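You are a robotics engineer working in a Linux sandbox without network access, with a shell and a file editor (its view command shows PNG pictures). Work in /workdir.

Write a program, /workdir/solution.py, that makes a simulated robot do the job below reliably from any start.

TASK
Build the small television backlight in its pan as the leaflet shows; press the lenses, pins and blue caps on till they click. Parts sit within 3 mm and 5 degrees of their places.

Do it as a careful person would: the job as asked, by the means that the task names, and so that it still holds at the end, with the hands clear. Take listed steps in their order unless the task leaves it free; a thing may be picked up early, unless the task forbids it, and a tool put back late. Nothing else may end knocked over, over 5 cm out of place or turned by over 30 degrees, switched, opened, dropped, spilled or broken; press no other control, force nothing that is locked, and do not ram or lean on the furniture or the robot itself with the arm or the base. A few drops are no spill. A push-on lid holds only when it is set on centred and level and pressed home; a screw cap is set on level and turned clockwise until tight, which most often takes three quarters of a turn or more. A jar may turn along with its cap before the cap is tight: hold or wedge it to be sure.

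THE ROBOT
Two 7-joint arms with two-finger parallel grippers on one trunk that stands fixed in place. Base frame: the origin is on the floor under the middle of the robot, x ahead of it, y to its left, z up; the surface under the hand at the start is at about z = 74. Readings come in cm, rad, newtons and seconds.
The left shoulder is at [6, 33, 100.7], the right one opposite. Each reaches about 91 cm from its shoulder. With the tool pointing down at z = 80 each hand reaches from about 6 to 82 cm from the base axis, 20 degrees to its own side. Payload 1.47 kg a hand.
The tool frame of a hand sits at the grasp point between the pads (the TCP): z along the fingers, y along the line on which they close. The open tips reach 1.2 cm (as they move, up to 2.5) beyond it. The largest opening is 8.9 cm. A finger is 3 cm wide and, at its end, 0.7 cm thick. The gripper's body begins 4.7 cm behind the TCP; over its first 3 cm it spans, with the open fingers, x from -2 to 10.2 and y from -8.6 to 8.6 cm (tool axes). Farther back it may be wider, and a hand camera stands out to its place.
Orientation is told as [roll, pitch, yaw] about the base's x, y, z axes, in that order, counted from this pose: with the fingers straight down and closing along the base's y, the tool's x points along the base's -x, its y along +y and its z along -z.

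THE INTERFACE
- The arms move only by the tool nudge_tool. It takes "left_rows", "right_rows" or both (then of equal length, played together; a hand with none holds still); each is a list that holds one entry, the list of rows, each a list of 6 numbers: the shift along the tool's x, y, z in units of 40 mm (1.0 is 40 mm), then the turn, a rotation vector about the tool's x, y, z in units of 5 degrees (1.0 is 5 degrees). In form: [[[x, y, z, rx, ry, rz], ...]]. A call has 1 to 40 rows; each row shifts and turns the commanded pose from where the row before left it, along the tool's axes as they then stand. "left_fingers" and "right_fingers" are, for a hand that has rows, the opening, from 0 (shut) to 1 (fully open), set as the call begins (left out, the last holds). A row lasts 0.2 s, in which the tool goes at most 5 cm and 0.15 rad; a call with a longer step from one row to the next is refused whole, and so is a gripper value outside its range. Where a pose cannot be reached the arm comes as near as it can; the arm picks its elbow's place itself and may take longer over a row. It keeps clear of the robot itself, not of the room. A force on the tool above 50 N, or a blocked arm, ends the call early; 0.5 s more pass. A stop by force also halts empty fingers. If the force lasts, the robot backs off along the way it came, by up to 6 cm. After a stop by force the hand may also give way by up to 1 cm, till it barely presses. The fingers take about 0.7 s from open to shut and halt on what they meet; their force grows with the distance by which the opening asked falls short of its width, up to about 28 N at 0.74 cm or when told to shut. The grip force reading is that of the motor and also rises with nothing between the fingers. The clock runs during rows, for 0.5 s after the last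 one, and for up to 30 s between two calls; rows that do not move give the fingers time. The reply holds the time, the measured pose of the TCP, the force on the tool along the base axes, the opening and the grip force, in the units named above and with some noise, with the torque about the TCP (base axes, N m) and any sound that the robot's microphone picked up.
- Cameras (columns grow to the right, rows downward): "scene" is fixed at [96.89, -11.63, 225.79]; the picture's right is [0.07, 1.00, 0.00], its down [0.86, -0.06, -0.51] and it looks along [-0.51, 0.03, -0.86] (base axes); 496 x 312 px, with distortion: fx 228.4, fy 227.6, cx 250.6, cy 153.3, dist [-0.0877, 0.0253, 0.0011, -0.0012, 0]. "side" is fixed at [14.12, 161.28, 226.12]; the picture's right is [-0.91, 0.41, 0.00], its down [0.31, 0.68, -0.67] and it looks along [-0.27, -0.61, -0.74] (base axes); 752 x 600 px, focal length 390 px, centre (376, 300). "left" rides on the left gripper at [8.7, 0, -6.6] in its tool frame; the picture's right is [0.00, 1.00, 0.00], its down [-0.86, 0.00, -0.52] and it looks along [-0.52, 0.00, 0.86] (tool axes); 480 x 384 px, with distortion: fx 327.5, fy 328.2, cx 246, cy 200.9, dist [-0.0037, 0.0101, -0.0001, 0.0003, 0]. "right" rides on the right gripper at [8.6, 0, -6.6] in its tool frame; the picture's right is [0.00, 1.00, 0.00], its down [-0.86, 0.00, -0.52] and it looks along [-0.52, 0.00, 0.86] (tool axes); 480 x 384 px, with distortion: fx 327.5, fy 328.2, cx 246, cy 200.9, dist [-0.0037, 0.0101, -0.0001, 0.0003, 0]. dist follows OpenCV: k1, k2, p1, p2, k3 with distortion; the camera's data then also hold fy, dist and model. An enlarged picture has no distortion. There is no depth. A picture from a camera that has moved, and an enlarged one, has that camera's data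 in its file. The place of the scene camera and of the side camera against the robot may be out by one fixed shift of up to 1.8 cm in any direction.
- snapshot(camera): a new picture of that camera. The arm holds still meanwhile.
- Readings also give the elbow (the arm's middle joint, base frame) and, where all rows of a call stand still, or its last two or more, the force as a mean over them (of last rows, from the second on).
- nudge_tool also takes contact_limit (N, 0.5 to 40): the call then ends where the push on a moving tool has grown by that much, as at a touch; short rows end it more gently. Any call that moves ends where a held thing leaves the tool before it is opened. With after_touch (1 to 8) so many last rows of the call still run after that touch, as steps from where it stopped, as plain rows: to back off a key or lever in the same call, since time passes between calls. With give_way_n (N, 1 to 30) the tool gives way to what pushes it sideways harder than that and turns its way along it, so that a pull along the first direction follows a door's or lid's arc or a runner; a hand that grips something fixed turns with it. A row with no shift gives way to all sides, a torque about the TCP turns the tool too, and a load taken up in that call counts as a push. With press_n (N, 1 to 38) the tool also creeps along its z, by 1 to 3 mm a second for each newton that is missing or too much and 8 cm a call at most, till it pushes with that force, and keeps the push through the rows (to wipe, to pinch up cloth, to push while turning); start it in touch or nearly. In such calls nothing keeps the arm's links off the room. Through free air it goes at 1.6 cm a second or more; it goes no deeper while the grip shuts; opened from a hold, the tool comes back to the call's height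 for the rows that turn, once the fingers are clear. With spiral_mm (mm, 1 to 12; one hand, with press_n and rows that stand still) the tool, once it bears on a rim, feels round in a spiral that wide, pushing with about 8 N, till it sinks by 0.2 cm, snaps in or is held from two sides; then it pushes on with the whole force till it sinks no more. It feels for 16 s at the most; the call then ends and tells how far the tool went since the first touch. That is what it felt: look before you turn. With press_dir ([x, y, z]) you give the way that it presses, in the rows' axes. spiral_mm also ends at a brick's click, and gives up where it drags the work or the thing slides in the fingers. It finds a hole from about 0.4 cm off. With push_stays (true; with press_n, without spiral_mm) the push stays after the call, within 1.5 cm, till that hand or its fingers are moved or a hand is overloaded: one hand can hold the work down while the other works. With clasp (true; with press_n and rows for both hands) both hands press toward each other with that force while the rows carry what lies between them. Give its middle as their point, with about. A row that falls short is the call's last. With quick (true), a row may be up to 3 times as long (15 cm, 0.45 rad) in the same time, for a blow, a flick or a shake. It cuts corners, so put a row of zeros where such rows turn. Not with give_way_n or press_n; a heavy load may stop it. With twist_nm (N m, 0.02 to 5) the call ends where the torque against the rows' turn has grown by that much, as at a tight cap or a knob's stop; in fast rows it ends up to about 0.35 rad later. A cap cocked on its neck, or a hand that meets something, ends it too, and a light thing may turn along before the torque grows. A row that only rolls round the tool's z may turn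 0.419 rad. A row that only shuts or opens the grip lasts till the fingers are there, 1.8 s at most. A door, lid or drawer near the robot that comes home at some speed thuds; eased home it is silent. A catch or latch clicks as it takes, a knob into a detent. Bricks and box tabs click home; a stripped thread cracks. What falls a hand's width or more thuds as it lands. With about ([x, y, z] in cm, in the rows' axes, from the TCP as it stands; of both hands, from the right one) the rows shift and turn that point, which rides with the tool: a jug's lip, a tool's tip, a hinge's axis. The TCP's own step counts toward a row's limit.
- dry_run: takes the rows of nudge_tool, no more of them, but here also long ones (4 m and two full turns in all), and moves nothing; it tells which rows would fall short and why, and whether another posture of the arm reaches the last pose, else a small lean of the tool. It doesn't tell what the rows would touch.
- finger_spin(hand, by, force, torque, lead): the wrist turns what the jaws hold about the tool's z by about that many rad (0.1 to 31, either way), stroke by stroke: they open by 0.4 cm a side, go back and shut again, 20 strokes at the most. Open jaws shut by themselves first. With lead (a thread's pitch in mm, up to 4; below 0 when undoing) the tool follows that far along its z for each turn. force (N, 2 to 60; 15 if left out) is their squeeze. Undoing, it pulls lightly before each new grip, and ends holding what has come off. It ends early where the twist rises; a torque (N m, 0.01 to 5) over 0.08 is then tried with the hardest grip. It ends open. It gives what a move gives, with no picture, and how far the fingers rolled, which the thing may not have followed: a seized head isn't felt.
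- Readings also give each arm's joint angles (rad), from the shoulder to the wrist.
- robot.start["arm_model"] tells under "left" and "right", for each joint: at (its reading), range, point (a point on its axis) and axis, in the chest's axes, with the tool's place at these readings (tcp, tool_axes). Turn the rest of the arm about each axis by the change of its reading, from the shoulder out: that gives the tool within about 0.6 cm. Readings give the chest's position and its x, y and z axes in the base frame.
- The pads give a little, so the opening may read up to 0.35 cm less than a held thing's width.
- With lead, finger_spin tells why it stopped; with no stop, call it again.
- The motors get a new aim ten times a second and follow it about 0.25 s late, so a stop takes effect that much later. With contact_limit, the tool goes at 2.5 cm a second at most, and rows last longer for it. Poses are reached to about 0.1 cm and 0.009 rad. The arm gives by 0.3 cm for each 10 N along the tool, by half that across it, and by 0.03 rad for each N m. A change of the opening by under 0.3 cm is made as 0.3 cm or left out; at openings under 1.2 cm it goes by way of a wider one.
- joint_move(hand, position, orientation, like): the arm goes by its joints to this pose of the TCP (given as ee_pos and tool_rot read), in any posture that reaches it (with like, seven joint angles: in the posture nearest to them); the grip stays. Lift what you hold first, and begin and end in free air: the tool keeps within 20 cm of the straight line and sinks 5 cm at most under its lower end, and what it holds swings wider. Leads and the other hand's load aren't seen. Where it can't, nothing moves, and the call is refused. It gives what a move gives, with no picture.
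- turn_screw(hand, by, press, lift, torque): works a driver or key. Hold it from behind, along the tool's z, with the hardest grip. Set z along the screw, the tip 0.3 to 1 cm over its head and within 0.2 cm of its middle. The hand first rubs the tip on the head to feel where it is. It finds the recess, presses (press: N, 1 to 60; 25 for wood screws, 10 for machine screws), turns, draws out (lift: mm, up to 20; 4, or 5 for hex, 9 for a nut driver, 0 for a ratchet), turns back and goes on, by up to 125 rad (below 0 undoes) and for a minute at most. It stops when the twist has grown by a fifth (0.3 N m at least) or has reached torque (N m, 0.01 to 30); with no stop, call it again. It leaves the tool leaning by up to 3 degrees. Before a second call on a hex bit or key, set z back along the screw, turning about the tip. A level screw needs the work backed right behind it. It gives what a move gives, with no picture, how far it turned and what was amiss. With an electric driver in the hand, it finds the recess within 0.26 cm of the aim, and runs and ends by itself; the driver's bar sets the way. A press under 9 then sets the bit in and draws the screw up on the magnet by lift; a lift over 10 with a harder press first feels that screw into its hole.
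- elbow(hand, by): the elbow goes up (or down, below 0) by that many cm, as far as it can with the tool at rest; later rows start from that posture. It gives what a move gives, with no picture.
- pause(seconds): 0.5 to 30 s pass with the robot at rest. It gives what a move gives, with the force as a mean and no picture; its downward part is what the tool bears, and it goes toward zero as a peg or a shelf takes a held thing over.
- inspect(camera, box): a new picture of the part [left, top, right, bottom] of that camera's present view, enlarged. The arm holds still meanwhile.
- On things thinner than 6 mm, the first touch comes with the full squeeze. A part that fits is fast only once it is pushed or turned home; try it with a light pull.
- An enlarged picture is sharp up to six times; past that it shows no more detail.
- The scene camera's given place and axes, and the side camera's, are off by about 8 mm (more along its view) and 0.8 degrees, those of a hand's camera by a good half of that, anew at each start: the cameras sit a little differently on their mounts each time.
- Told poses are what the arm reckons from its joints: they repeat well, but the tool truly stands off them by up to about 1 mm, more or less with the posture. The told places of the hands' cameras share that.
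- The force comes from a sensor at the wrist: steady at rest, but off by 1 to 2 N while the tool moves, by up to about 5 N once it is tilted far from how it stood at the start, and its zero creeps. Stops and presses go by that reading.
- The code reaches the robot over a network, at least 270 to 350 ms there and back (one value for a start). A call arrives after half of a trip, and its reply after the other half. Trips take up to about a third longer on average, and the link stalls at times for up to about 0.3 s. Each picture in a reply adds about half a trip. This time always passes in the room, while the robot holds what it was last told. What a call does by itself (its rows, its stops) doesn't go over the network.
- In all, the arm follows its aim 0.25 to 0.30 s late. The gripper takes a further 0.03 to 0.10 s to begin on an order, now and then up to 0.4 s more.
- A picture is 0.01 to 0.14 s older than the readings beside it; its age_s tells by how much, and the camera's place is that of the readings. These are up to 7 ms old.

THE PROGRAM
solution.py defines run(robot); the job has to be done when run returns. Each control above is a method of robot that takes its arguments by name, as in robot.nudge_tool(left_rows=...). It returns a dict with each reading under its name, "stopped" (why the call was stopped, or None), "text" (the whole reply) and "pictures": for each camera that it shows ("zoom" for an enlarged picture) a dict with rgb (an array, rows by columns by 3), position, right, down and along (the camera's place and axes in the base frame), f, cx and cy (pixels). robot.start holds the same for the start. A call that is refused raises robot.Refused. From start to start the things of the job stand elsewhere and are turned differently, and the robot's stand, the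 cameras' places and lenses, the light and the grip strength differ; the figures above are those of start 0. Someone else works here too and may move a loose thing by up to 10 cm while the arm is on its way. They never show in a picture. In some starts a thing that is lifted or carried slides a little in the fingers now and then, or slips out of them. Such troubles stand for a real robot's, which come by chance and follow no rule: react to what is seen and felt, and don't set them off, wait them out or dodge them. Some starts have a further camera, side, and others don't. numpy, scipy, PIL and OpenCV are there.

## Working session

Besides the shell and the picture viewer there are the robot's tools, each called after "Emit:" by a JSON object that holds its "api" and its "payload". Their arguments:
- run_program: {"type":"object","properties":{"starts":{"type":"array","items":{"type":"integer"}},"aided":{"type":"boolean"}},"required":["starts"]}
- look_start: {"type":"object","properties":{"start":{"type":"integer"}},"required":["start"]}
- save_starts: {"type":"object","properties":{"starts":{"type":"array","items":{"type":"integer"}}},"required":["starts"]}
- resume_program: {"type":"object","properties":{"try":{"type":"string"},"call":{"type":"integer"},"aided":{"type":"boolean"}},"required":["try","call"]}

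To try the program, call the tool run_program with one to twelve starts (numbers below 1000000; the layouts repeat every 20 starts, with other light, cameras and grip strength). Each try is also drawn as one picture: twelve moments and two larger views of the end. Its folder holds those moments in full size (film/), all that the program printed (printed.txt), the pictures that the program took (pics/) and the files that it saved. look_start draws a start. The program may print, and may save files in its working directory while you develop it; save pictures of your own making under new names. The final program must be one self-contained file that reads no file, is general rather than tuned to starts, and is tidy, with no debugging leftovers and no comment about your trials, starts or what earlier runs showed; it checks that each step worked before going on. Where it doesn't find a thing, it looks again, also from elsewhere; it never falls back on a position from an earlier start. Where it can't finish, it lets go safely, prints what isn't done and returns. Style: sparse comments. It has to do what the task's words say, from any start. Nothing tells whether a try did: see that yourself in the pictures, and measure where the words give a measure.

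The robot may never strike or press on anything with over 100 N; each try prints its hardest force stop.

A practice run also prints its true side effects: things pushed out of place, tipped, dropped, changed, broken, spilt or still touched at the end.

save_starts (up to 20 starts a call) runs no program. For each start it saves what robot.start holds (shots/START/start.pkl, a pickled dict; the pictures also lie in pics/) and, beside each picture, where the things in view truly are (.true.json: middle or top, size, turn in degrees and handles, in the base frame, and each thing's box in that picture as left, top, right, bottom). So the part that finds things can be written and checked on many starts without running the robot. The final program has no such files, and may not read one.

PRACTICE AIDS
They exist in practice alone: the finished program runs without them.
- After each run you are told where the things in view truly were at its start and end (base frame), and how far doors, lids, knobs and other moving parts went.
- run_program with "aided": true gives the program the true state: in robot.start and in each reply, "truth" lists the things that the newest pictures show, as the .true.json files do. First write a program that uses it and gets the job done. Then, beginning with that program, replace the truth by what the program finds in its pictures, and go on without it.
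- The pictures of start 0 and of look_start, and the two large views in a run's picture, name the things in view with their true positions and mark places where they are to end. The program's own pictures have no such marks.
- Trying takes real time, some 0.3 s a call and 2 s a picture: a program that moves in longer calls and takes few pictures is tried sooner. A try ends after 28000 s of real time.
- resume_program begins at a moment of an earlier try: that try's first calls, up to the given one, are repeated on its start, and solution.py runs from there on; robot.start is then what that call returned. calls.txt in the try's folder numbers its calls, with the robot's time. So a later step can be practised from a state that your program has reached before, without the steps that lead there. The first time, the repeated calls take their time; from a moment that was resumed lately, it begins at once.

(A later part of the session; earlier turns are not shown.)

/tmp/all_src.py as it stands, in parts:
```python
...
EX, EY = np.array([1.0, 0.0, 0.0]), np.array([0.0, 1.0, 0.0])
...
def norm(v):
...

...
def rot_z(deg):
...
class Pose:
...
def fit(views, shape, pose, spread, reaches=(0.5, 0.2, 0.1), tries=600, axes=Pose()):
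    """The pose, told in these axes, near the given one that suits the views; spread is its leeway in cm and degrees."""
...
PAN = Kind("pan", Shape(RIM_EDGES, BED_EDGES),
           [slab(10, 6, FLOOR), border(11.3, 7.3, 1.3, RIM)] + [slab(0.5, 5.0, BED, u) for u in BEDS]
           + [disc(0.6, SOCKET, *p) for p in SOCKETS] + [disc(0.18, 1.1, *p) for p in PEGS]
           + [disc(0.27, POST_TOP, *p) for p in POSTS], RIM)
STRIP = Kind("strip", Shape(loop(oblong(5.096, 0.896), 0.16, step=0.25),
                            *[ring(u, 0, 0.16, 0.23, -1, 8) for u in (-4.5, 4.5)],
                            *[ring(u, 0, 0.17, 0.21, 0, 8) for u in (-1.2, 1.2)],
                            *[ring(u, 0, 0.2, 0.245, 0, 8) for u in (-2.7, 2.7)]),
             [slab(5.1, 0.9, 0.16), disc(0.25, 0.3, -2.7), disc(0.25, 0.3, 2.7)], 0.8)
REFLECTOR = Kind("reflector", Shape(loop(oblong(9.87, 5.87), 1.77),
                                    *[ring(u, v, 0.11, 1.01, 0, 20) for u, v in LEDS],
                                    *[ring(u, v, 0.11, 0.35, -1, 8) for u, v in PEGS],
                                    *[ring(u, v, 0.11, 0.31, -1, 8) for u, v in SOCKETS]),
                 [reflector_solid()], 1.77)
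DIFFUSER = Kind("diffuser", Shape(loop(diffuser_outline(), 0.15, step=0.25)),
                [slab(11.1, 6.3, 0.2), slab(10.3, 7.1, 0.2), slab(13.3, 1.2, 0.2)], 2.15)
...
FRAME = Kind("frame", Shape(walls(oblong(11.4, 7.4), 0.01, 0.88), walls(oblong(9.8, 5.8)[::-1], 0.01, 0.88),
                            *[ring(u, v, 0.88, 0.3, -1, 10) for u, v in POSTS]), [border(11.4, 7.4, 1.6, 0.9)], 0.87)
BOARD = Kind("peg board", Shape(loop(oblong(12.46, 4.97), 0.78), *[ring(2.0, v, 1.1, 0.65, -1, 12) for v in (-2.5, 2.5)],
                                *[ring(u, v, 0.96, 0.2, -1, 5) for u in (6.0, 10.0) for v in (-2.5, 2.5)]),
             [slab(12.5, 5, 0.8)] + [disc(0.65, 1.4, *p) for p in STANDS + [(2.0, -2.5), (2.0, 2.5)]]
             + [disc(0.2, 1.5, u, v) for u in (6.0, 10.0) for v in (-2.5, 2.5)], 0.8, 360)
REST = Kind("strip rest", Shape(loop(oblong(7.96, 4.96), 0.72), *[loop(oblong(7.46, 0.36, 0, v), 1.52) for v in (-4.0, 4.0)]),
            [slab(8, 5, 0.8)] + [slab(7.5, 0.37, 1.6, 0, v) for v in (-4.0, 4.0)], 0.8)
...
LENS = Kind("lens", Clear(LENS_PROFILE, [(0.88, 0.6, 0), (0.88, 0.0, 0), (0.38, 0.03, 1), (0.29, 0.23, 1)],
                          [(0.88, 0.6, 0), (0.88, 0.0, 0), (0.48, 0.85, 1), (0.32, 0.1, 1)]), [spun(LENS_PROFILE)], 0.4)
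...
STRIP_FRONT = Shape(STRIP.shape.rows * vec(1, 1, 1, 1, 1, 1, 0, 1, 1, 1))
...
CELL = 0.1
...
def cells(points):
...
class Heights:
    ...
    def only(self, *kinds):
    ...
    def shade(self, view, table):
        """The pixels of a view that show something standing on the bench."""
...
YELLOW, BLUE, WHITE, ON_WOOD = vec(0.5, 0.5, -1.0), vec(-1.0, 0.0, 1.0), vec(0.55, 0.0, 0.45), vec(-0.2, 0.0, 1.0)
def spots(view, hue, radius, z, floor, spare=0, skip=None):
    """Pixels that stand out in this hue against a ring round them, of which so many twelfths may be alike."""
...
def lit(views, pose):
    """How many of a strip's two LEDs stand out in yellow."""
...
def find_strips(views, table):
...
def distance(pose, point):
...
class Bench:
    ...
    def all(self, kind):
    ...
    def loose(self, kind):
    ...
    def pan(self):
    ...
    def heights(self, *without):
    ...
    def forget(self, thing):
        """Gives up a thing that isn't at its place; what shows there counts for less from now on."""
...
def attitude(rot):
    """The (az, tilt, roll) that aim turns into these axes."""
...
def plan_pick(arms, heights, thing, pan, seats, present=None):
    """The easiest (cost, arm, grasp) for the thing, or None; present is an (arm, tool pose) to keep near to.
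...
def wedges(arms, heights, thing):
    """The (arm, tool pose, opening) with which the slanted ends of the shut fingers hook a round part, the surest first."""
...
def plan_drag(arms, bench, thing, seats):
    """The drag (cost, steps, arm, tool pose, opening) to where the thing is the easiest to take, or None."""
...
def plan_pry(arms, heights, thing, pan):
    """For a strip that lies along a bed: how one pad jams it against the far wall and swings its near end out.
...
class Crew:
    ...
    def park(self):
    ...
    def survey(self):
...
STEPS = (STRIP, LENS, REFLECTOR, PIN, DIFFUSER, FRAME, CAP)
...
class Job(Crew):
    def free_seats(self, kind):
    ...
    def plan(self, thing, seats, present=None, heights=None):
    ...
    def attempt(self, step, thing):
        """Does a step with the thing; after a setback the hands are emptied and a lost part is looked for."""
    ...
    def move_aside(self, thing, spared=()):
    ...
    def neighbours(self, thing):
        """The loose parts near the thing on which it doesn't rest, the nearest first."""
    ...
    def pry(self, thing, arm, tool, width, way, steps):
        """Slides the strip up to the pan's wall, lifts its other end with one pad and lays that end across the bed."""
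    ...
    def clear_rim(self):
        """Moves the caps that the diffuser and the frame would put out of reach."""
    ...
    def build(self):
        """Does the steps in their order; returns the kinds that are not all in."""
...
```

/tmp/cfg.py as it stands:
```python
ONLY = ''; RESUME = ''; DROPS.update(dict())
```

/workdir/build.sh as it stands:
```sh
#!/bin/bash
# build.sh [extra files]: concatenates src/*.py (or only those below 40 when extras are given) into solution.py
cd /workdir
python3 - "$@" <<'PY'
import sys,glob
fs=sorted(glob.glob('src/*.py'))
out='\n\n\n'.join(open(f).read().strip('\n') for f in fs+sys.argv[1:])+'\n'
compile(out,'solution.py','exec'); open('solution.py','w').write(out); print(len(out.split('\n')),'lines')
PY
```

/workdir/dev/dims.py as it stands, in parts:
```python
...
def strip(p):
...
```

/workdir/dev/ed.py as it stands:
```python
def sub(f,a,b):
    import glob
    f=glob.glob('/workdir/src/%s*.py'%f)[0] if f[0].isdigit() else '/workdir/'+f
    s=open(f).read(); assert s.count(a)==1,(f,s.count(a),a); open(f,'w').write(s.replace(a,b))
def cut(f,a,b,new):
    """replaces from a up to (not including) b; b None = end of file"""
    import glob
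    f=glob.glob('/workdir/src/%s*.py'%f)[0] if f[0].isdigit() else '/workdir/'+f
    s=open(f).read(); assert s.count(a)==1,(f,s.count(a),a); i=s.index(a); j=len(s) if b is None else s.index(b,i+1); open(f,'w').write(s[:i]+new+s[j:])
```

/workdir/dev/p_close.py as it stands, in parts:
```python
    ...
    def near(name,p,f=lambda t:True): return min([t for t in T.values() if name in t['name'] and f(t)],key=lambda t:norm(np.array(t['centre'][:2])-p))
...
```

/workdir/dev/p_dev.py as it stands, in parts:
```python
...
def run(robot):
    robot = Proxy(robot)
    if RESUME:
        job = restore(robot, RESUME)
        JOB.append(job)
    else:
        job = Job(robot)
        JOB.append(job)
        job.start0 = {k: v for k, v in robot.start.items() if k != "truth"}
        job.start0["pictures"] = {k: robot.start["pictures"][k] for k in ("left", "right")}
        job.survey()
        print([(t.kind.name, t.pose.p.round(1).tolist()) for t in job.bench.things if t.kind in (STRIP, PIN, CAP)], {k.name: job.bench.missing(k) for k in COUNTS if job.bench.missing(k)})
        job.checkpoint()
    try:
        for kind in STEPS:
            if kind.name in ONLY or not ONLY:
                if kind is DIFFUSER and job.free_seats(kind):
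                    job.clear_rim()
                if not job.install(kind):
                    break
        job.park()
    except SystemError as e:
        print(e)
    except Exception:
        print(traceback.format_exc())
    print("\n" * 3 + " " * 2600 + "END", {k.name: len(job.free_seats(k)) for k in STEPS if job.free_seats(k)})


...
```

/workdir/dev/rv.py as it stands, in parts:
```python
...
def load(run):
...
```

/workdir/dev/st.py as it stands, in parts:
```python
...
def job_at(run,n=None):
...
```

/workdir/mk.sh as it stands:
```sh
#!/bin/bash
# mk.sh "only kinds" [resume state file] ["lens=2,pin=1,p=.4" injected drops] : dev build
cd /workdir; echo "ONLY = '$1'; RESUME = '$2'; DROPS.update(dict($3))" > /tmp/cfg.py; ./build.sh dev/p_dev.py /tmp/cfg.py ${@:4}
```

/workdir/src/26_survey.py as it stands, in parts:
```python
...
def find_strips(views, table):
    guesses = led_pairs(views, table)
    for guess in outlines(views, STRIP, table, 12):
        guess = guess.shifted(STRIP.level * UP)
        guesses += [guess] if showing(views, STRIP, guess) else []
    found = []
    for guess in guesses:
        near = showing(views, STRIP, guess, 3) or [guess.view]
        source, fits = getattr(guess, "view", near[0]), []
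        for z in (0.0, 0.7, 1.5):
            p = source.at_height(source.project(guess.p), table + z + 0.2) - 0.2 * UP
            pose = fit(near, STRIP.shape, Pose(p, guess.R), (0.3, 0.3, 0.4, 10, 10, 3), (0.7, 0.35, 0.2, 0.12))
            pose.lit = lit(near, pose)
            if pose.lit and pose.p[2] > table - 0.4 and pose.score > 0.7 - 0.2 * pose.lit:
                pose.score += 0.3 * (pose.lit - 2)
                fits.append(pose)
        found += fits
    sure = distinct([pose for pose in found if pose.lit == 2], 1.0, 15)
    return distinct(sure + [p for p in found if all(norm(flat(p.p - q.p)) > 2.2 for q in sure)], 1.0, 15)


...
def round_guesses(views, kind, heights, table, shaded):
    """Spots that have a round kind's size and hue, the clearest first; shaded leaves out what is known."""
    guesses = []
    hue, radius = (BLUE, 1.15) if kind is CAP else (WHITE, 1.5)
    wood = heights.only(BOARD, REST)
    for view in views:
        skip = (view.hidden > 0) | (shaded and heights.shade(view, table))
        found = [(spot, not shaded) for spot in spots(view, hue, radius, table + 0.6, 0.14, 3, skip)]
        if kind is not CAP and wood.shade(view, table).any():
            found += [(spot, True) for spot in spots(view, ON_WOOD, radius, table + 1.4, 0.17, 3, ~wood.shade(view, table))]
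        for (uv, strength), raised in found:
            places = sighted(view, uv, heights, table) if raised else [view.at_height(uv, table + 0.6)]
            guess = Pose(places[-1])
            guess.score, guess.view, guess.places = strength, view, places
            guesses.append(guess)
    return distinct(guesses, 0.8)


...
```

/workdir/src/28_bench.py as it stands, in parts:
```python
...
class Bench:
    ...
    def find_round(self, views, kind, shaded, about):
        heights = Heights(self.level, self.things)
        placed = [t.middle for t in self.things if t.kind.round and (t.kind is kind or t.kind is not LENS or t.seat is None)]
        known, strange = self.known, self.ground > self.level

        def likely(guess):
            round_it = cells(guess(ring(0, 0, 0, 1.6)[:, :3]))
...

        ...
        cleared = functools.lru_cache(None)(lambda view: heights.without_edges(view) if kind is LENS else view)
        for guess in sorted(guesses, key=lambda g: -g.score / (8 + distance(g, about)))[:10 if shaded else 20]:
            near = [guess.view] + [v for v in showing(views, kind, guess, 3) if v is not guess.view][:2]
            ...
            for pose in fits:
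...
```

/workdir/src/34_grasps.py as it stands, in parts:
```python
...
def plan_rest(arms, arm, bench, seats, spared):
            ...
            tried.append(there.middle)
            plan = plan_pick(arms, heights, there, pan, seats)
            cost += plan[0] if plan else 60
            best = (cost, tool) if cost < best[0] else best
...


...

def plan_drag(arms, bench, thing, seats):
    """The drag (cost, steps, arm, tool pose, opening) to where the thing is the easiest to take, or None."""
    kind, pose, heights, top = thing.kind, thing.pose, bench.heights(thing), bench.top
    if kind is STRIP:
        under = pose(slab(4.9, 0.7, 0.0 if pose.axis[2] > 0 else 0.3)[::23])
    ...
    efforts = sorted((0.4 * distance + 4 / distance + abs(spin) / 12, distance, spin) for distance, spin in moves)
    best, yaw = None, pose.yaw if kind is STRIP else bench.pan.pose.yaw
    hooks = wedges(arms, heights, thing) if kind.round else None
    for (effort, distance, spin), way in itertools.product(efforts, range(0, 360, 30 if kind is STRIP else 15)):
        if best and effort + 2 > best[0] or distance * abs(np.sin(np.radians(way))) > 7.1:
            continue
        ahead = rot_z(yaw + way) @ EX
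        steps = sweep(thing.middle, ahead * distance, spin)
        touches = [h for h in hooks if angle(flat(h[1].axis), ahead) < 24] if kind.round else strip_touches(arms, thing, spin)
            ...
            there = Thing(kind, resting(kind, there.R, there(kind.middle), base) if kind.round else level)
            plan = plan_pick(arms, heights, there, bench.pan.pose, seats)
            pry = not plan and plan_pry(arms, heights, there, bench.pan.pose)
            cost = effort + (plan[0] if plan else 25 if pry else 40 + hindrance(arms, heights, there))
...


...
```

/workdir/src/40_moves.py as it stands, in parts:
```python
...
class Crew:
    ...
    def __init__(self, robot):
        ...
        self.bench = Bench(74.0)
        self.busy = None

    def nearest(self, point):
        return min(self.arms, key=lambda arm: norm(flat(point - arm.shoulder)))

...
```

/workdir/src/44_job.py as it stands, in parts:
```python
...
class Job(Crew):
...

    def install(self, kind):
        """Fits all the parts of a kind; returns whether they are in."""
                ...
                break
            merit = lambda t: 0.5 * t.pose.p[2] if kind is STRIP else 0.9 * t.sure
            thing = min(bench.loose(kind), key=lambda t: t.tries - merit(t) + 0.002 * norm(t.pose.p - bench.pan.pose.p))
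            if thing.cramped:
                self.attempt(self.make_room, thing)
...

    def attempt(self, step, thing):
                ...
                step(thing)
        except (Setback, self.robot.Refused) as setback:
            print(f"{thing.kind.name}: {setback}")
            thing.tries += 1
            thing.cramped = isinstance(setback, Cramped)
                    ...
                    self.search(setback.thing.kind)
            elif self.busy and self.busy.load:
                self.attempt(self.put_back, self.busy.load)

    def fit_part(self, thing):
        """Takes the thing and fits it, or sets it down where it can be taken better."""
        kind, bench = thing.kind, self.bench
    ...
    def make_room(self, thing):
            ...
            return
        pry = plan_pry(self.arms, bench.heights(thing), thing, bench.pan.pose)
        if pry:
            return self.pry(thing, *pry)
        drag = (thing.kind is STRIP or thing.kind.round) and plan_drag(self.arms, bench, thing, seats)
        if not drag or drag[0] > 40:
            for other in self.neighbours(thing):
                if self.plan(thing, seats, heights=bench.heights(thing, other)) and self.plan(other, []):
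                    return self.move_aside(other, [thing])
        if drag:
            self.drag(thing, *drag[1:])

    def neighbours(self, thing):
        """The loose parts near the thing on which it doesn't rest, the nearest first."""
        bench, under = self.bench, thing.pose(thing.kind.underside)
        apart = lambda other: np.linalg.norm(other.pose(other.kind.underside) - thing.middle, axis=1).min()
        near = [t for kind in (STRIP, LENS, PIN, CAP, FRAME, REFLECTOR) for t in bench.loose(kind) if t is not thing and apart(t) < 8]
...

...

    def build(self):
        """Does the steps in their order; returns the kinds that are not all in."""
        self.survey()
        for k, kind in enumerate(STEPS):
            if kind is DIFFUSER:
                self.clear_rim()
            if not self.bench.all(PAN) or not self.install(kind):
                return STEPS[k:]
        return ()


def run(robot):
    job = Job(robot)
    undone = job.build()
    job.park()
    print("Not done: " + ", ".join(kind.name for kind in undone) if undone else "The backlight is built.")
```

View /workdir/out/m.png

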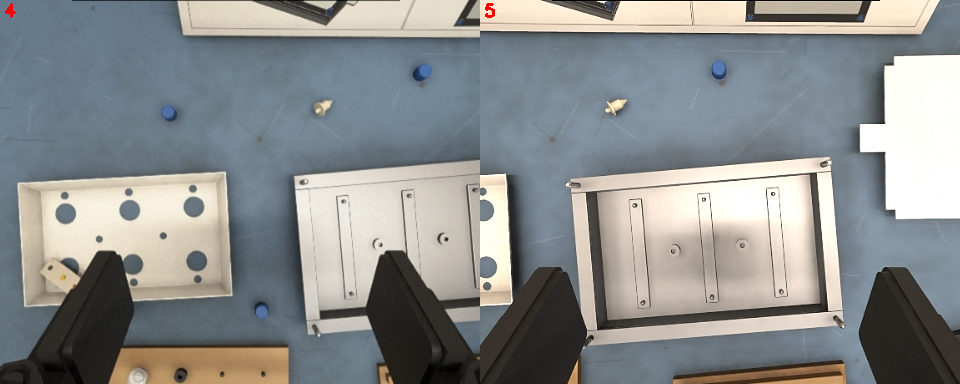

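```bash
cd /workdir/dev && python3 - <<'E'
from ed import *
sub('26','''    wood = heights.only(BOARD, REST)
''','''    wood, parts = heights.only(BOARD, REST), heights.only(STRIP, LENS, REFLECTOR, FRAME)
''')
sub('26','''            found += [(spot, True) for spot in spots(view, ON_WOOD, radius, table + 1.4, 0.17, 3, ~wood.shade(view, table))]
''','''            skip = ~wood.shade(view, table) | (shaded and parts.shade(view, table))
            found += [((uv, 0.7 * strength), True) for uv, strength in spots(view, ON_WOOD, radius, table + 1.4, 0.17, 3, skip)]
''')
sub('28','[:10 if shaded else 20]','[:12 if shaded else 20]')
sub('26','''            pose = fit(near, STRIP.shape, Pose(p, guess.R), (0.3, 0.3, 0.4, 10, 10, 3), (0.7, 0.35, 0.2, 0.12))
            pose.lit = lit(near, pose)
            if pose.lit and pose.p[2] > table - 0.4 and pose.score > 0.7 - 0.2 * pose.lit:
                pose.score += 0.3 * (pose.lit - 2)
                fits.append(pose)
        found += fits
''','''            for shape, least in ((STRIP.shape, 1), (STRIP_FRONT, 2)):
                pose = fit(near, shape, Pose(p, guess.R), (0.3, 0.3, 0.4, 10, 10, 3), (0.7, 0.35, 0.2, 0.12))
                pose.lit = lit(near, pose)
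                if pose.lit >= least and pose.p[2] > table - 0.4 and pose.score > 0.7 - 0.2 * pose.lit:
                    pose.score += 0.3 * (pose.lit - 2)
                    found.append(pose)
                    break
''')
sub('26','''        source, fits = getattr(guess, "view", near[0]), []
''','''        source = getattr(guess, "view", near[0])
''')
sub('44','''            merit = lambda t: 0.5 * t.pose.p[2] if kind is STRIP else 0.9 * t.sure
            thing = min(bench.loose(kind), key=lambda t: t.tries - merit(t) + 0.002 * norm(t.pose.p - bench.pan.pose.p))
''','''            thing = min(bench.loose(kind), key=self.precedence)
''')
sub('44','''    def install(self, kind):''','''    def precedence(self, thing):
        """Lowest for what lies in the pan, is surely there, lies on top or has given the least trouble."""
        away = distance(thing.pose, self.bench.pan.pose.p)
        merit = 0.5 * thing.pose.p[2] + 2.5 * (away < 9.5) if thing.kind is STRIP else 0.9 * thing.sure
        return thing.tries - merit + 0.002 * away

    def install(self, kind):''')
sub('44','''            elif self.busy and self.busy.load:
                self.attempt(self.put_back, self.busy.load)
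''','''            elif self.busy and self.busy.load:
                self.attempt(self.put_back, self.busy.load)
            elif not thing.measured and thing.tries >= 2 + 2 * thing.sure:
                self.bench.forget(thing)
''')
E
cd .. && ./mk.sh "" && cd dev && OMP_NUM_THREADS=1 python3 t_y.py | tail -17; cat > t_x.py <<'E'
from t_round import *
from st import job_at,desc
J=job_at('032_start116',133); b=J.bench; V=load('032_start116')
views=[V[k] for k in (19,20,21)]
t0=time.time();print([(p.p.round(1),round(p.score,2),p.lit) for p in find_strips(views,74.)],time.time()-t0)
E
OMP_NUM_THREADS=1 python3 t_x.py; cat t_bench.py
```

```text
2703 lines
[('pan', array([ 71.3, -10.1,  74.1])), ('peg board', array([55.9, 14.5, 74. ])), ('strip rest', array([ 54.9, -15.2,  74. ])), ('diffuser', array([ 81.2, -36.8,  75.9])), ('block under the diffuser', array([ 81.2, -36.8,  75.9])), ('frame', array([ 57.8, -42.3,  74. ])), ('reflector', array([71.7, 17.5, 74. ])), ('strip', array([ 52.6, -24. ,  74.4])), ('strip', array([ 59.8, -37.1,  74.5])), ('strip', array([66.5, 21.6, 75.4])), ('lens', array([53.5, 24.5, 75.3])), ('lens', array([53.5, 20.5, 75.3])), ('lens', array([53.5, 16.5, 75.3])), ('lens', array([58.5, 24.5, 75.3])), ('lens', array([58.5, 16.5, 75.3])), ('lens', array([58.5, 20.5, 75.3])), ('pin', array([48.3,  6.3, 74.9])), ('pin', array([ 86.9, -75.8,  74.5])), ('cap', array([ 87.5, -11.1,  75.3])), ('cap', array([64.6,  4.7, 75.2])), ('cap', array([83.9, 13.5, 73.9])), ('cap', array([48.8, 19.7, 73.8]))]
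[48.7  6.7 74.7] 0.82
[84.4 -1.6 74.7] 0.76
[ 87.2 -75.6  74.9] 0.51
[ 58.2 -64.7  74.4] 0.45
[ 58.1 -60.6  75. ] 0.44
[60.3 26.3 74.1] 0.36
[59.9  2.1 75.7] 0.35
[58.7 -7.  74.9] 0.31
[ 60.3 -22.3  75.1] 0.24
[ 60.2 -13.7  75. ] 0.18
[61.1  1.9 74.3] 0.17
[ 60.3 -15.6  74.9] 0.16
4 [323.254 103.816]
5 [137.395 104.47 ]
[(array([92. ,  0.6, 74.6]), 0.4), (array([ 91.5, -15.5,  74.6]), 0.39), (array([ 60.7, -22.5,  75.3]), 0.38), (array([ 91.5, -21.8,  74.6]), 0.38), (array([ 87.2, -75.7,  74.6]), 0.38), (array([ 91.5, -18.6,  74.6]), 0.38), (array([ 91.5, -20.7,  74.6]), 0.36), (array([48.7,  7. , 74.6]), 0.35), (array([92. , 11.4, 74.6]), 0.35), (array([61. ,  1.6, 74.6]), 0.34), (array([91.8, -0.5, 74.6]), 0.33), (array([84.6, -1.5, 74.6]), 0.32), (array([58.9, -6.6, 74.6]), 0.24), (array([ 73.9, -60.7,  74.6]), 0.24), (array([37.4, 26.3, 74.6]), 0.24), (array([ 73.7, -64.7,  74.6]), 0.23), (array([59.5,  2.1, 75.5]), 0.22), (array([ 58. , -64.8,  74.6]), 0.22), (array([ 90.7, -75.1,  74.6]), 0.22), (array([32.9, 26.5, 74.6]), 0.2)]
1.0 0.0
[(array([64.3,  7.2, 74.2]), 0.93, 2), (array([69.2, -9.4, 74.4]), 0.52, 2)] 5.233250141143799
from shapefit import *
import time,sys
g=globals()
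for s in map(int,sys.argv[1:]):
    V,T=survey(s,g); V=[v for v in V if v.tag=='survey']; t0=time.time()
    B=Bench(74.04); tm=[]
    for k in COUNTS:
        t0=time.time()
        if k is LENS: B.chart(V)
        B.find(V,k); tm.append(round(time.time()-t0,1))
    B.chart(V)
    print(s,tm,'missing',{k.name:B.missing(k) for k in COUNTS if B.missing(k)},[round(float(t.pose.score),2) for t in B.all(STRIP)],[round(float(t.pose.p[2]),2) for t in B.all(LENS)[:2]],flush=True)
    pickle.dump(([(t.kind.name,t.pose.p,t.pose.R) for t in B.things],B.ground,B.bare,B.covered),open(f'/tmp/bench{s}.pkl','wb'))
```

```bash
cd /workdir/dev && grep -v "(pic" ../runs/032_start113/printed.txt | sed -n 20,60p | cut -c1-200; cat > t_y.py <<'E'
from st import *
import matplotlib
E
cat > hm.py <<'E'
from st import *
def hmap(J,c,r=20,extra=()):
    h=J.bench.heights().z; i,j=cells(np.array(c)); n=int(r/CELL)
    a=np.clip((h-74)/3,0,1); im=cv2.applyColorMap((a*255).astype(np.uint8),cv2.COLORMAP_VIRIDIS)[...,::-1].copy()
    im=im[max(0,i-n):i+n,max(0,j-n):j+n][::-1,::-1]
    return cv2.resize(im,None,fx=1.5,fy=1.5,interpolation=cv2.INTER_NEAREST)
if __name__=='__main__':
    ims=[]
    for n in sys.argv[2:]:
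        J=job_at(sys.argv[1],int(n)); t=J.bench.loose(STRIP)[-1]; ims.append(hmap(J,t.pose.p)); print(t.pose.p,t.pose.yaw,J.bench.pan.pose.p)
    cv2.imwrite('/workdir/out/m.png',np.hstack([cv2.resize(i,(600,600)) for i in ims])[...,::-1])
E
OMP_NUM_THREADS=1 python3 hm.py 032_start113 94 108
```

```text
      short -0.07 False width 1.80 [-0.1 -0.3  0.2]
      hold firm 0.87 [-0.04  0.01  0.  ] 1.33 loose 0.88 [-0.04  0.   -0.02] [-0.96  0.63 -1.63]
         (nudge_tool 55: ['stopped in row 7 (right hand): the held thing left the tool; the commanded pose is now the measured one'])
strip: it slipped out of the fingers
   search strip [(array([ 65.9, -21.2,  73.9]), 0.86)]
## checkpoint 62 t 141 done 1
      strip 0.92 2 [ 65.94 -21.2   74.04] 7.908329634430713
      level 0.87 [ 65.92 -21.2   74.  ]
      grounded 0.0
strip: there is no room for the fingers
## checkpoint 66 t 149 done 1
      strip 0.92 2 [52.23 12.92 73.98] 0.29041786052225077
      level 0.91 [52.23 12.92 74.  ]
      grounded 0.0
   pick strip right fit 2.2 [52.2 10.8 76.8] [91. 29. -0.]
      short 0.19 True width 1.76 [-1.4 -0.3  4.8]
      hold firm 0.92 [-0.14 -0.02  0.  ] -0.65 loose 0.93 [-0.14 -0.03 -0.02] [0.08 0.17 0.79]
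      hold firm 0.78 [ 0.   -0.01  0.  ] -0.0 loose 0.80 [ 0.   -0.01 -0.06] [-0.18 -0.41 -0.22]
      pan 0.94 [0.03 0.02 0.06] 0.07 0.11
      aim [-2. 29. -0.] [0.06 0.01 0.02] [-0.49  0.13  0.2 ]
      sway 0.49 [-0.8 -0.6  1.9]
      down 0.45 [-0.1 -0.6  0.5]
      circled 0.03 [-1.  -1.9  5.6]
      seated 0.68 pan 0.93 [[0.04, 0.07, 0.0], [0.04, 0.06, 0.0], [-0.01, 0.07, -0.21], [-0.01, 0.06, -0.21]]
## checkpoint 90 t 195 done 2
      strip 0.88 2 [ 65.89 -21.18  73.98] 4.427818489657068
      level 0.86 [ 65.9  -21.17  74.  ]
      grounded 0.0
strip: there is no room for the fingers
## checkpoint 94 t 203 done 2
   drag strip right [ 65.37 -25.7   76.99] [-88.83  20.     0.  ] [ 66.25 -18.69  74.15] 0
      on it [ 0.04 -0.   -0.04] [0.5 0.  0.7]
      strip 0.89 2 [ 66.21 -19.5   74.03] 7.276091886172135
      level 0.86 [ 66.2 -19.5  74. ]
      grounded 0.0
strip: there is no room for the fingers
## checkpoint 108 t 236 done 2
      strip 0.9 2 [ 66.18 -19.53  73.9 ] 3.3144899242695547
      level 0.84 [ 66.19 -19.52  74.  ]
      grounded 0.0
strip: there is no room for the fingers
[ 65.904 -21.17   74.   ] 82.10407359175815 [ 74.799 -17.642  74.   ]
[ 66.201 -19.498  74.   ] 82.10530585323265 [ 74.799 -17.642  74.   ]
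```

View /workdir/out/m.png

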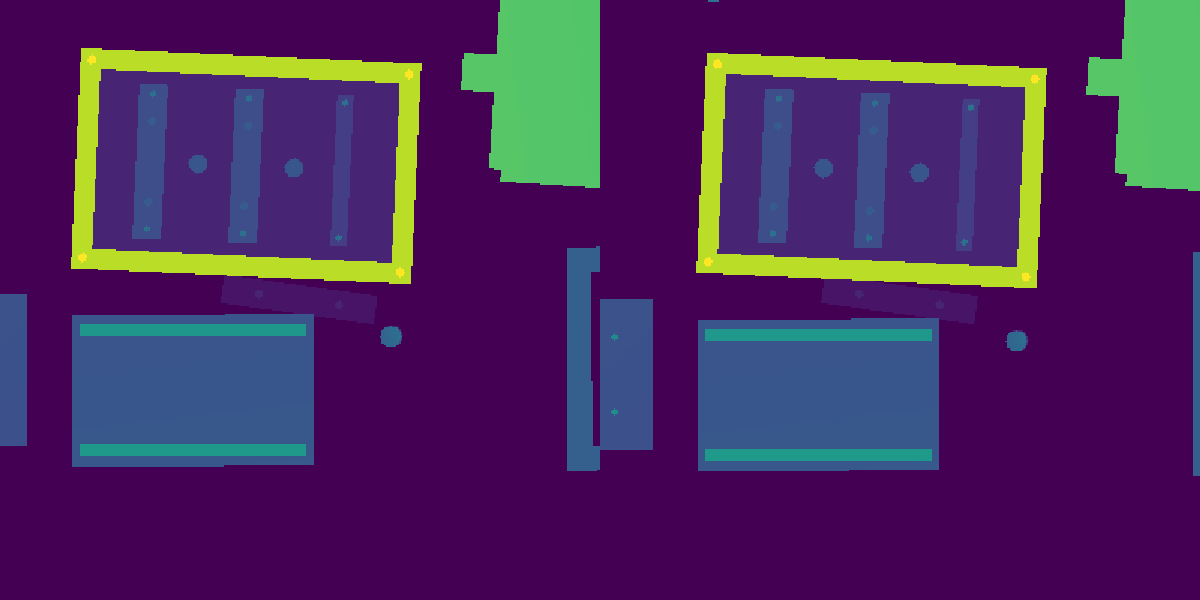

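```bash
cd /workdir/dev && python3 - <<'E'
from ed import *
sub('34','''def plan_drag(arms, bench, thing, seats):
    """The drag (cost, steps, arm, tool pose, opening) to where the thing is the easiest to take, or None."""
    kind, pose, heights, top = thing.kind, thing.pose, bench.heights(thing), bench.top
''','''def plan_drag(arms, heights, thing, bench, seats):
    """The drag (cost, steps, arm, tool pose, opening) to where the thing is the easiest to take, or None."""
    kind, pose, pan, top = thing.kind, thing.pose, bench.pan.pose, bench.top
    if kind is not STRIP and not kind.round:
        return None
    ways = list(pan.yaw + np.arange(0, 360, 15 if kind.round else 90)) + list(pose.yaw + np.arange(0, 360, 30)) * (kind is STRIP)
''')
sub('34','''    best, yaw = None, pose.yaw if kind is STRIP else bench.pan.pose.yaw
    hooks = wedges(arms, heights, thing) if kind.round else None
    for (effort, distance, spin), way in itertools.product(efforts, range(0, 360, 30 if kind is STRIP else 15)):
        if best and effort + 2 > best[0] or distance * abs(np.sin(np.radians(way))) > 7.1:
            continue
        ahead = rot_z(yaw + way) @ EX
''','''    best, hooks = None, wedges(arms, heights, thing) if kind.round else None
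    for (effort, distance, spin), way in itertools.product(efforts, ways):
        if best and effort + 2 > best[0] or distance * abs(np.sin(np.radians(way - pose.yaw))) > 7.1:
            continue
        ahead = rot_z(way) @ EX
''')
sub('34','plan = plan_pick(arms, heights, there, bench.pan.pose, seats)\n            pry = not plan and plan_pry(arms, heights, there, bench.pan.pose)','plan = plan_pick(arms, heights, there, pan, seats)\n            pry = not plan and plan_pry(arms, heights, there, pan)')
cut('44','        pry = plan_pry(self.arms','    def neighbours(','''        pry = plan_pry(self.arms, bench.heights(thing), thing, bench.pan.pose)
        if pry:
            return self.pry(thing, *pry)
        drag = plan_drag(self.arms, bench.heights(thing), thing, bench, seats)
        frees = lambda drag: drag and drag[0] < 40
        others = [] if frees(drag) else [t for t in self.neighbours(thing) if self.plan(t, [])]
        for helps in (lambda heights: self.plan(thing, seats, heights=heights),
                      lambda heights: frees(plan_drag(self.arms, heights, thing, bench, seats))):
            for other in others[:3]:
                if helps(bench.heights(thing, other)):
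                    return self.move_aside(other, [thing])
        if drag:
            self.drag(thing, *drag[1:])

''')
E
cd .. && ./mk.sh "" && cd dev && cat > t_x.py <<'E'
from st import *
for n in (94,108):
    J=job_at('032_start113',n); b=J.bench; t=b.loose(STRIP)[-1]
    for without in [[]]+[[o] for o in J.neighbours(t)]:
        t0=time.time(); D=plan_drag(J.arms,b.heights(t,*without),t,b,J.free_seats(STRIP))
        print(n,[o.kind.name for o in without],D and (round(D[0],1),(D[1][-1]@t.pose).p.round(1),round(D[1][-1].yaw),D[2].side,attitude(D[3].R).round()),round(time.time()-t0,1))
E
OMP_NUM_THREADS=1 python3 t_x.py
```

```text
2708 lines
94 [] (np.float64(52.2), array([ 65.7, -22.5,  74. ]), 0, 'right', array([-29., -12.,   0.])) 8.0
94 ['cap'] (np.float64(6.7), array([ 65.6, -28.2,  74. ]), 0, 'right', array([ -9., -12.,   0.])) 3.5
108 [] (np.float64(52.6), array([ 66. , -20.8,  74. ]), 0, 'right', array([ 13., -12.,   0.])) 5.4
108 ['cap'] (np.float64(7.8), array([ 64.7, -30.4,  74. ]), 0, 'right', array([ -7., -12.,  -0.])) 2.8
```

```bash
cd /workdir && ./mk.sh "strip" /workdir/runs/032_start113/state_94.pkl
```

```text
2708 lines
```

Emit:
{"api": "resume_program", "payload": {"try": "032_start113", "call": 94, "aided": true}}

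```text
start 113: the program ran to its end; ended at 329 s after 62 calls; force stops 0; side effects: none; picture: runs/035_start113/film.png
truly, at the start (base frame, cm): small backlight pan middle [74.8, -17.7, 76.3], turned -93.0 degrees; short light strip middle [52.2, 12.9, 74.2], turned -179.0 degrees; short light strip middle [59.8, -19.1, 75.0], turned 176.0 degrees; short light strip middle [63.9, -40.0, 75.1], turned -132.0 degrees; small white reflector middle [78.8, 17.4, 74.9], turned -91.0 degrees; small diffuser middle [80.2, -45.4, 76.1], turned -94.0 degrees; black panel frame middle [61.9, -50.5, 74.4], turned 90.0 degrees; round lens middle [58.6, 19.5, 75.8], turned -90.0 degrees; round lens middle [58.6, 15.5, 75.8], turned -90.0 degrees; round lens middle [58.6, 11.5, 75.8], turned -90.0 degrees; round lens middle [63.6, 19.5, 75.8], turned -90.0 degrees; round lens middle [63.6, 15.5, 75.8], turned -90.0 degrees; round lens middle [63.6, 11.5, 75.8], turned -90.0 degrees; support pin middle [72.3, 22.2, 74.5], turned 33.0 degrees; support pin middle [69.3, 15.4, 74.5], turned 110.0 degrees; blue push cap middle [63.4, -27.3, 74.6], turned -155.0 degrees
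truly, at the end (base frame, cm): small backlight pan middle [74.7, -17.7, 76.3], turned -93.0 degrees; short light strip middle [52.2, 12.9, 74.2], turned -179.0 degrees; short light strip middle [74.5, -24.1, 74.9], turned 88.0 degrees; short light strip middle [74.8, -17.7, 74.9], turned -92.0 degrees; small white reflector middle [78.8, 17.4, 74.9], turned -91.0 degrees; small diffuser middle [80.2, -45.4, 76.1], turned -94.0 degrees; black panel frame middle [61.9, -50.5, 74.4], turned 90.0 degrees; silver tuner middle [61.6, -68.1, 74.8], turned -90.0 degrees; white tray middle [69.6, 52.5, 75.2], turned -90.0 degrees; black loudspeaker middle [70.6, -67.5, 74.9], turned -92.0 degrees; orange lens pack middle [79.6, -67.5, 75.0], turned -95.0 degrees; white spares box right front ear middle [61.0, -84.1, 74.1], turned to -0.0 degrees (shut 90.0, open 0.0); white spares box inner wall middle [72.1, -78.7, 74.1], turned to 0.0 degrees (shut 90.0, open 0.0); white spares box wall top middle [72.1, -81.4, 74.1], turned to -0.0 degrees (shut 90.0, open 0.0); white spares box front wall middle [72.1, -84.2, 74.1], turned to -0.0 degrees (shut 90.0, open 0.0); white spares box right side middle [61.0, -94.8, 74.1], turned to 0.0 degrees (shut 90.0, open 0.0)
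truly, parts that move: white spares box right front ear turns from 90 (shut) to 0 (open) degrees: -0 at the start, -0 to -0 on the way, -0 at the end; white spares box inner wall turns from 90 (shut) to 0 (open) degrees: 0 at the start, 0 to 0 on the way, 0 at the end; white spares box wall top turns from 90 (shut) to 0 (open) degrees: -0 at the start, -0 to -0 on the way, -0 at the end; white spares box front wall turns from 90 (shut) to 0 (open) degrees: -0 at the start, -0 to -0 on the way, -0 at the end; white spares box right side turns from 90 (shut) to 0 (open) degrees: 0 at the start, 0 to 0 on the way, 0 at the end
                                                                                                                                                                                                                                                                                                                                                                                                                                                                                                                                                                                                                                                                                                                                                                                                                                                                                                                                                                                                                                                                                                                                                                                                                                                                                                                                                                                                                                                                                                                                                                                                                                                                                                                                                                                                                                       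                                                                                                                                                                                                                                                                                                                                                                                                                                                                                                                                                                                                                                                                              END {'lens': 6, 'reflector': 1, 'pin': 2, 'diffuser': 1, 'frame': 1, 'cap': 4}
```

```bash
cd /workdir && grep -v "(pic" runs/035_start113/printed.txt | cut -c1-200 | head -60
```

```text
      fell short [4.34 0.12 2.17] [-0.35  0.44  0.42  2.   -1.66  0.26  1.68]
      strip 0.03 0 [ 66.55 -19.89  73.91] 4.131988046119461
      level 0.02 [ 67.12 -19.63  74.  ]
      TRUE ([73.4, -23.0, 74.8], 172, -57.0)
strip: it isn't where it was seen
   search strip [(array([ 73.5, -23.1,  74.9]), 0.79)]
## checkpoint 108 t 230 done 2
      strip 0.62 0 [ 73.48 -23.    74.73] 9.641259439783632
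      back 0.79 [ 73.48 -23.    74.73] 9.504194738362234
      level 0.63 [ 73.43 -23.05  74.69]
      grounded -0.01
   pick strip right shift 17.7 [ 71.8 -24.1  77.4] [33. 27.  0.]
      short -0.05 True width 1.80 [-1.1  2.3  5.6]
      hold firm 0.19 [ 0.05 -0.09  0.  ] 2.67 loose 0.78 [-0.18  0.34  0.  ] [ 4.36 -2.96  2.96]
   set down [ 59.11 -28.81  76.77] [-45.    30.96 -16.54] 179.9998854065279
         (nudge_tool 121: ['stopped in row 18 (right hand): the held thing left the tool; the commanded pose is now the measured one'])
strip: it slipped out of the fingers
   search strip [(array([ 61.4, -30.5,  74. ]), 0.89)]
## checkpoint 127 t 270 done 2
      untangle [ 1.96  0.23 -2.01  2.39  0.61  0.36 -0.53]
      strip 0.92 2 [ 61.32 -30.49  73.96] 1.088256851597686
      level 0.89 [ 61.32 -30.5   74.  ]
      grounded 0.0
   pick strip right fit 2.9 [ 60.4 -28.6  76.8] [-63.  29.   0.]
      short 0.17 True width 1.76 [-1.5 -0.5  6.1]
      hold firm 0.91 [-0.03  0.06  0.  ] 0.24 loose 0.92 [-0.04  0.07 -0.04] [ 0.13  0.05 -0.21]
      hold firm 0.70 [-0.01  0.01  0.  ] -0.21 loose 0.80 [-0.02  0.   -0.16] [-1.75 -2.76 -0.61]
      pan 0.92 [ 0.01 -0.09  0.07] 0.04 0.04
      aim [-4. 32.  2.] [-0.01  0.03 -0.01] [-0.12 -0.11  0.06]
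      sway 0.37 [-0.1 -0.3  0.2]
      down 0.36 [-0.3 -0.1  0.1]
      circled 0.01 [-2.1 -1.2  5.8]
      seated 0.70 pan 0.93 [[0.03, 0.01, -0.21], [0.03, 0.01, -0.18], [-0.02, 0.01, 0.03], [-0.02, 0.0, 0.05]]
## checkpoint 155 t 325 done 3



                                                                                                                                                                                                        
```

```bash
cd /workdir/dev && python3 - <<'E'
from ed import *
cut('44','    def build(self):',None,'''    def build(self):
        """Does the steps in their order, as far as they work."""
        self.survey()
        for kind in STEPS if self.bench.all(PAN) else ():
            if kind is DIFFUSER:
                self.clear_rim()
            if not self.install(kind):
                break

    def finish(self):
        """Empties the hands and takes them clear of the work."""
        if self.busy and self.busy.load:
            self.attempt(self.put_back, self.busy.load)
        self.park()


def run(robot):
    job = Job(robot)
    for stage in (job.build, job.finish):
        try:
            stage()
        except job.troubles as trouble:
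            print(f"stopped: {trouble}")
    undone = [f"{len(job.free_seats(kind))} x {kind.name}" for kind in STEPS if job.free_seats(kind)]
    print("Not fitted: " + ", ".join(undone) if undone else "The backlight is built.")
''')
sub('44','''        except (Setback, self.robot.Refused) as setback:
            print(f"{thing.kind.name}: {setback}")
''','''        except self.troubles as setback:
            print(f"{thing.kind.name}: {setback}")
            isinstance(setback, Setback) or print(traceback.format_exc())  # DEV
''')
sub('40','''        self.busy = None

    def nearest''','''        self.busy = None
        self.troubles = (Setback, robot.Refused, ValueError, IndexError, cv2.error)

    def nearest''')
sub('dev/p_dev.py','''        job.park()
    except SystemError''','''        job.finish()
    except SystemError''')
E
cd .. && ./mk.sh "" && cp -r src /tmp/src_036
```

```text
2719 lines
```

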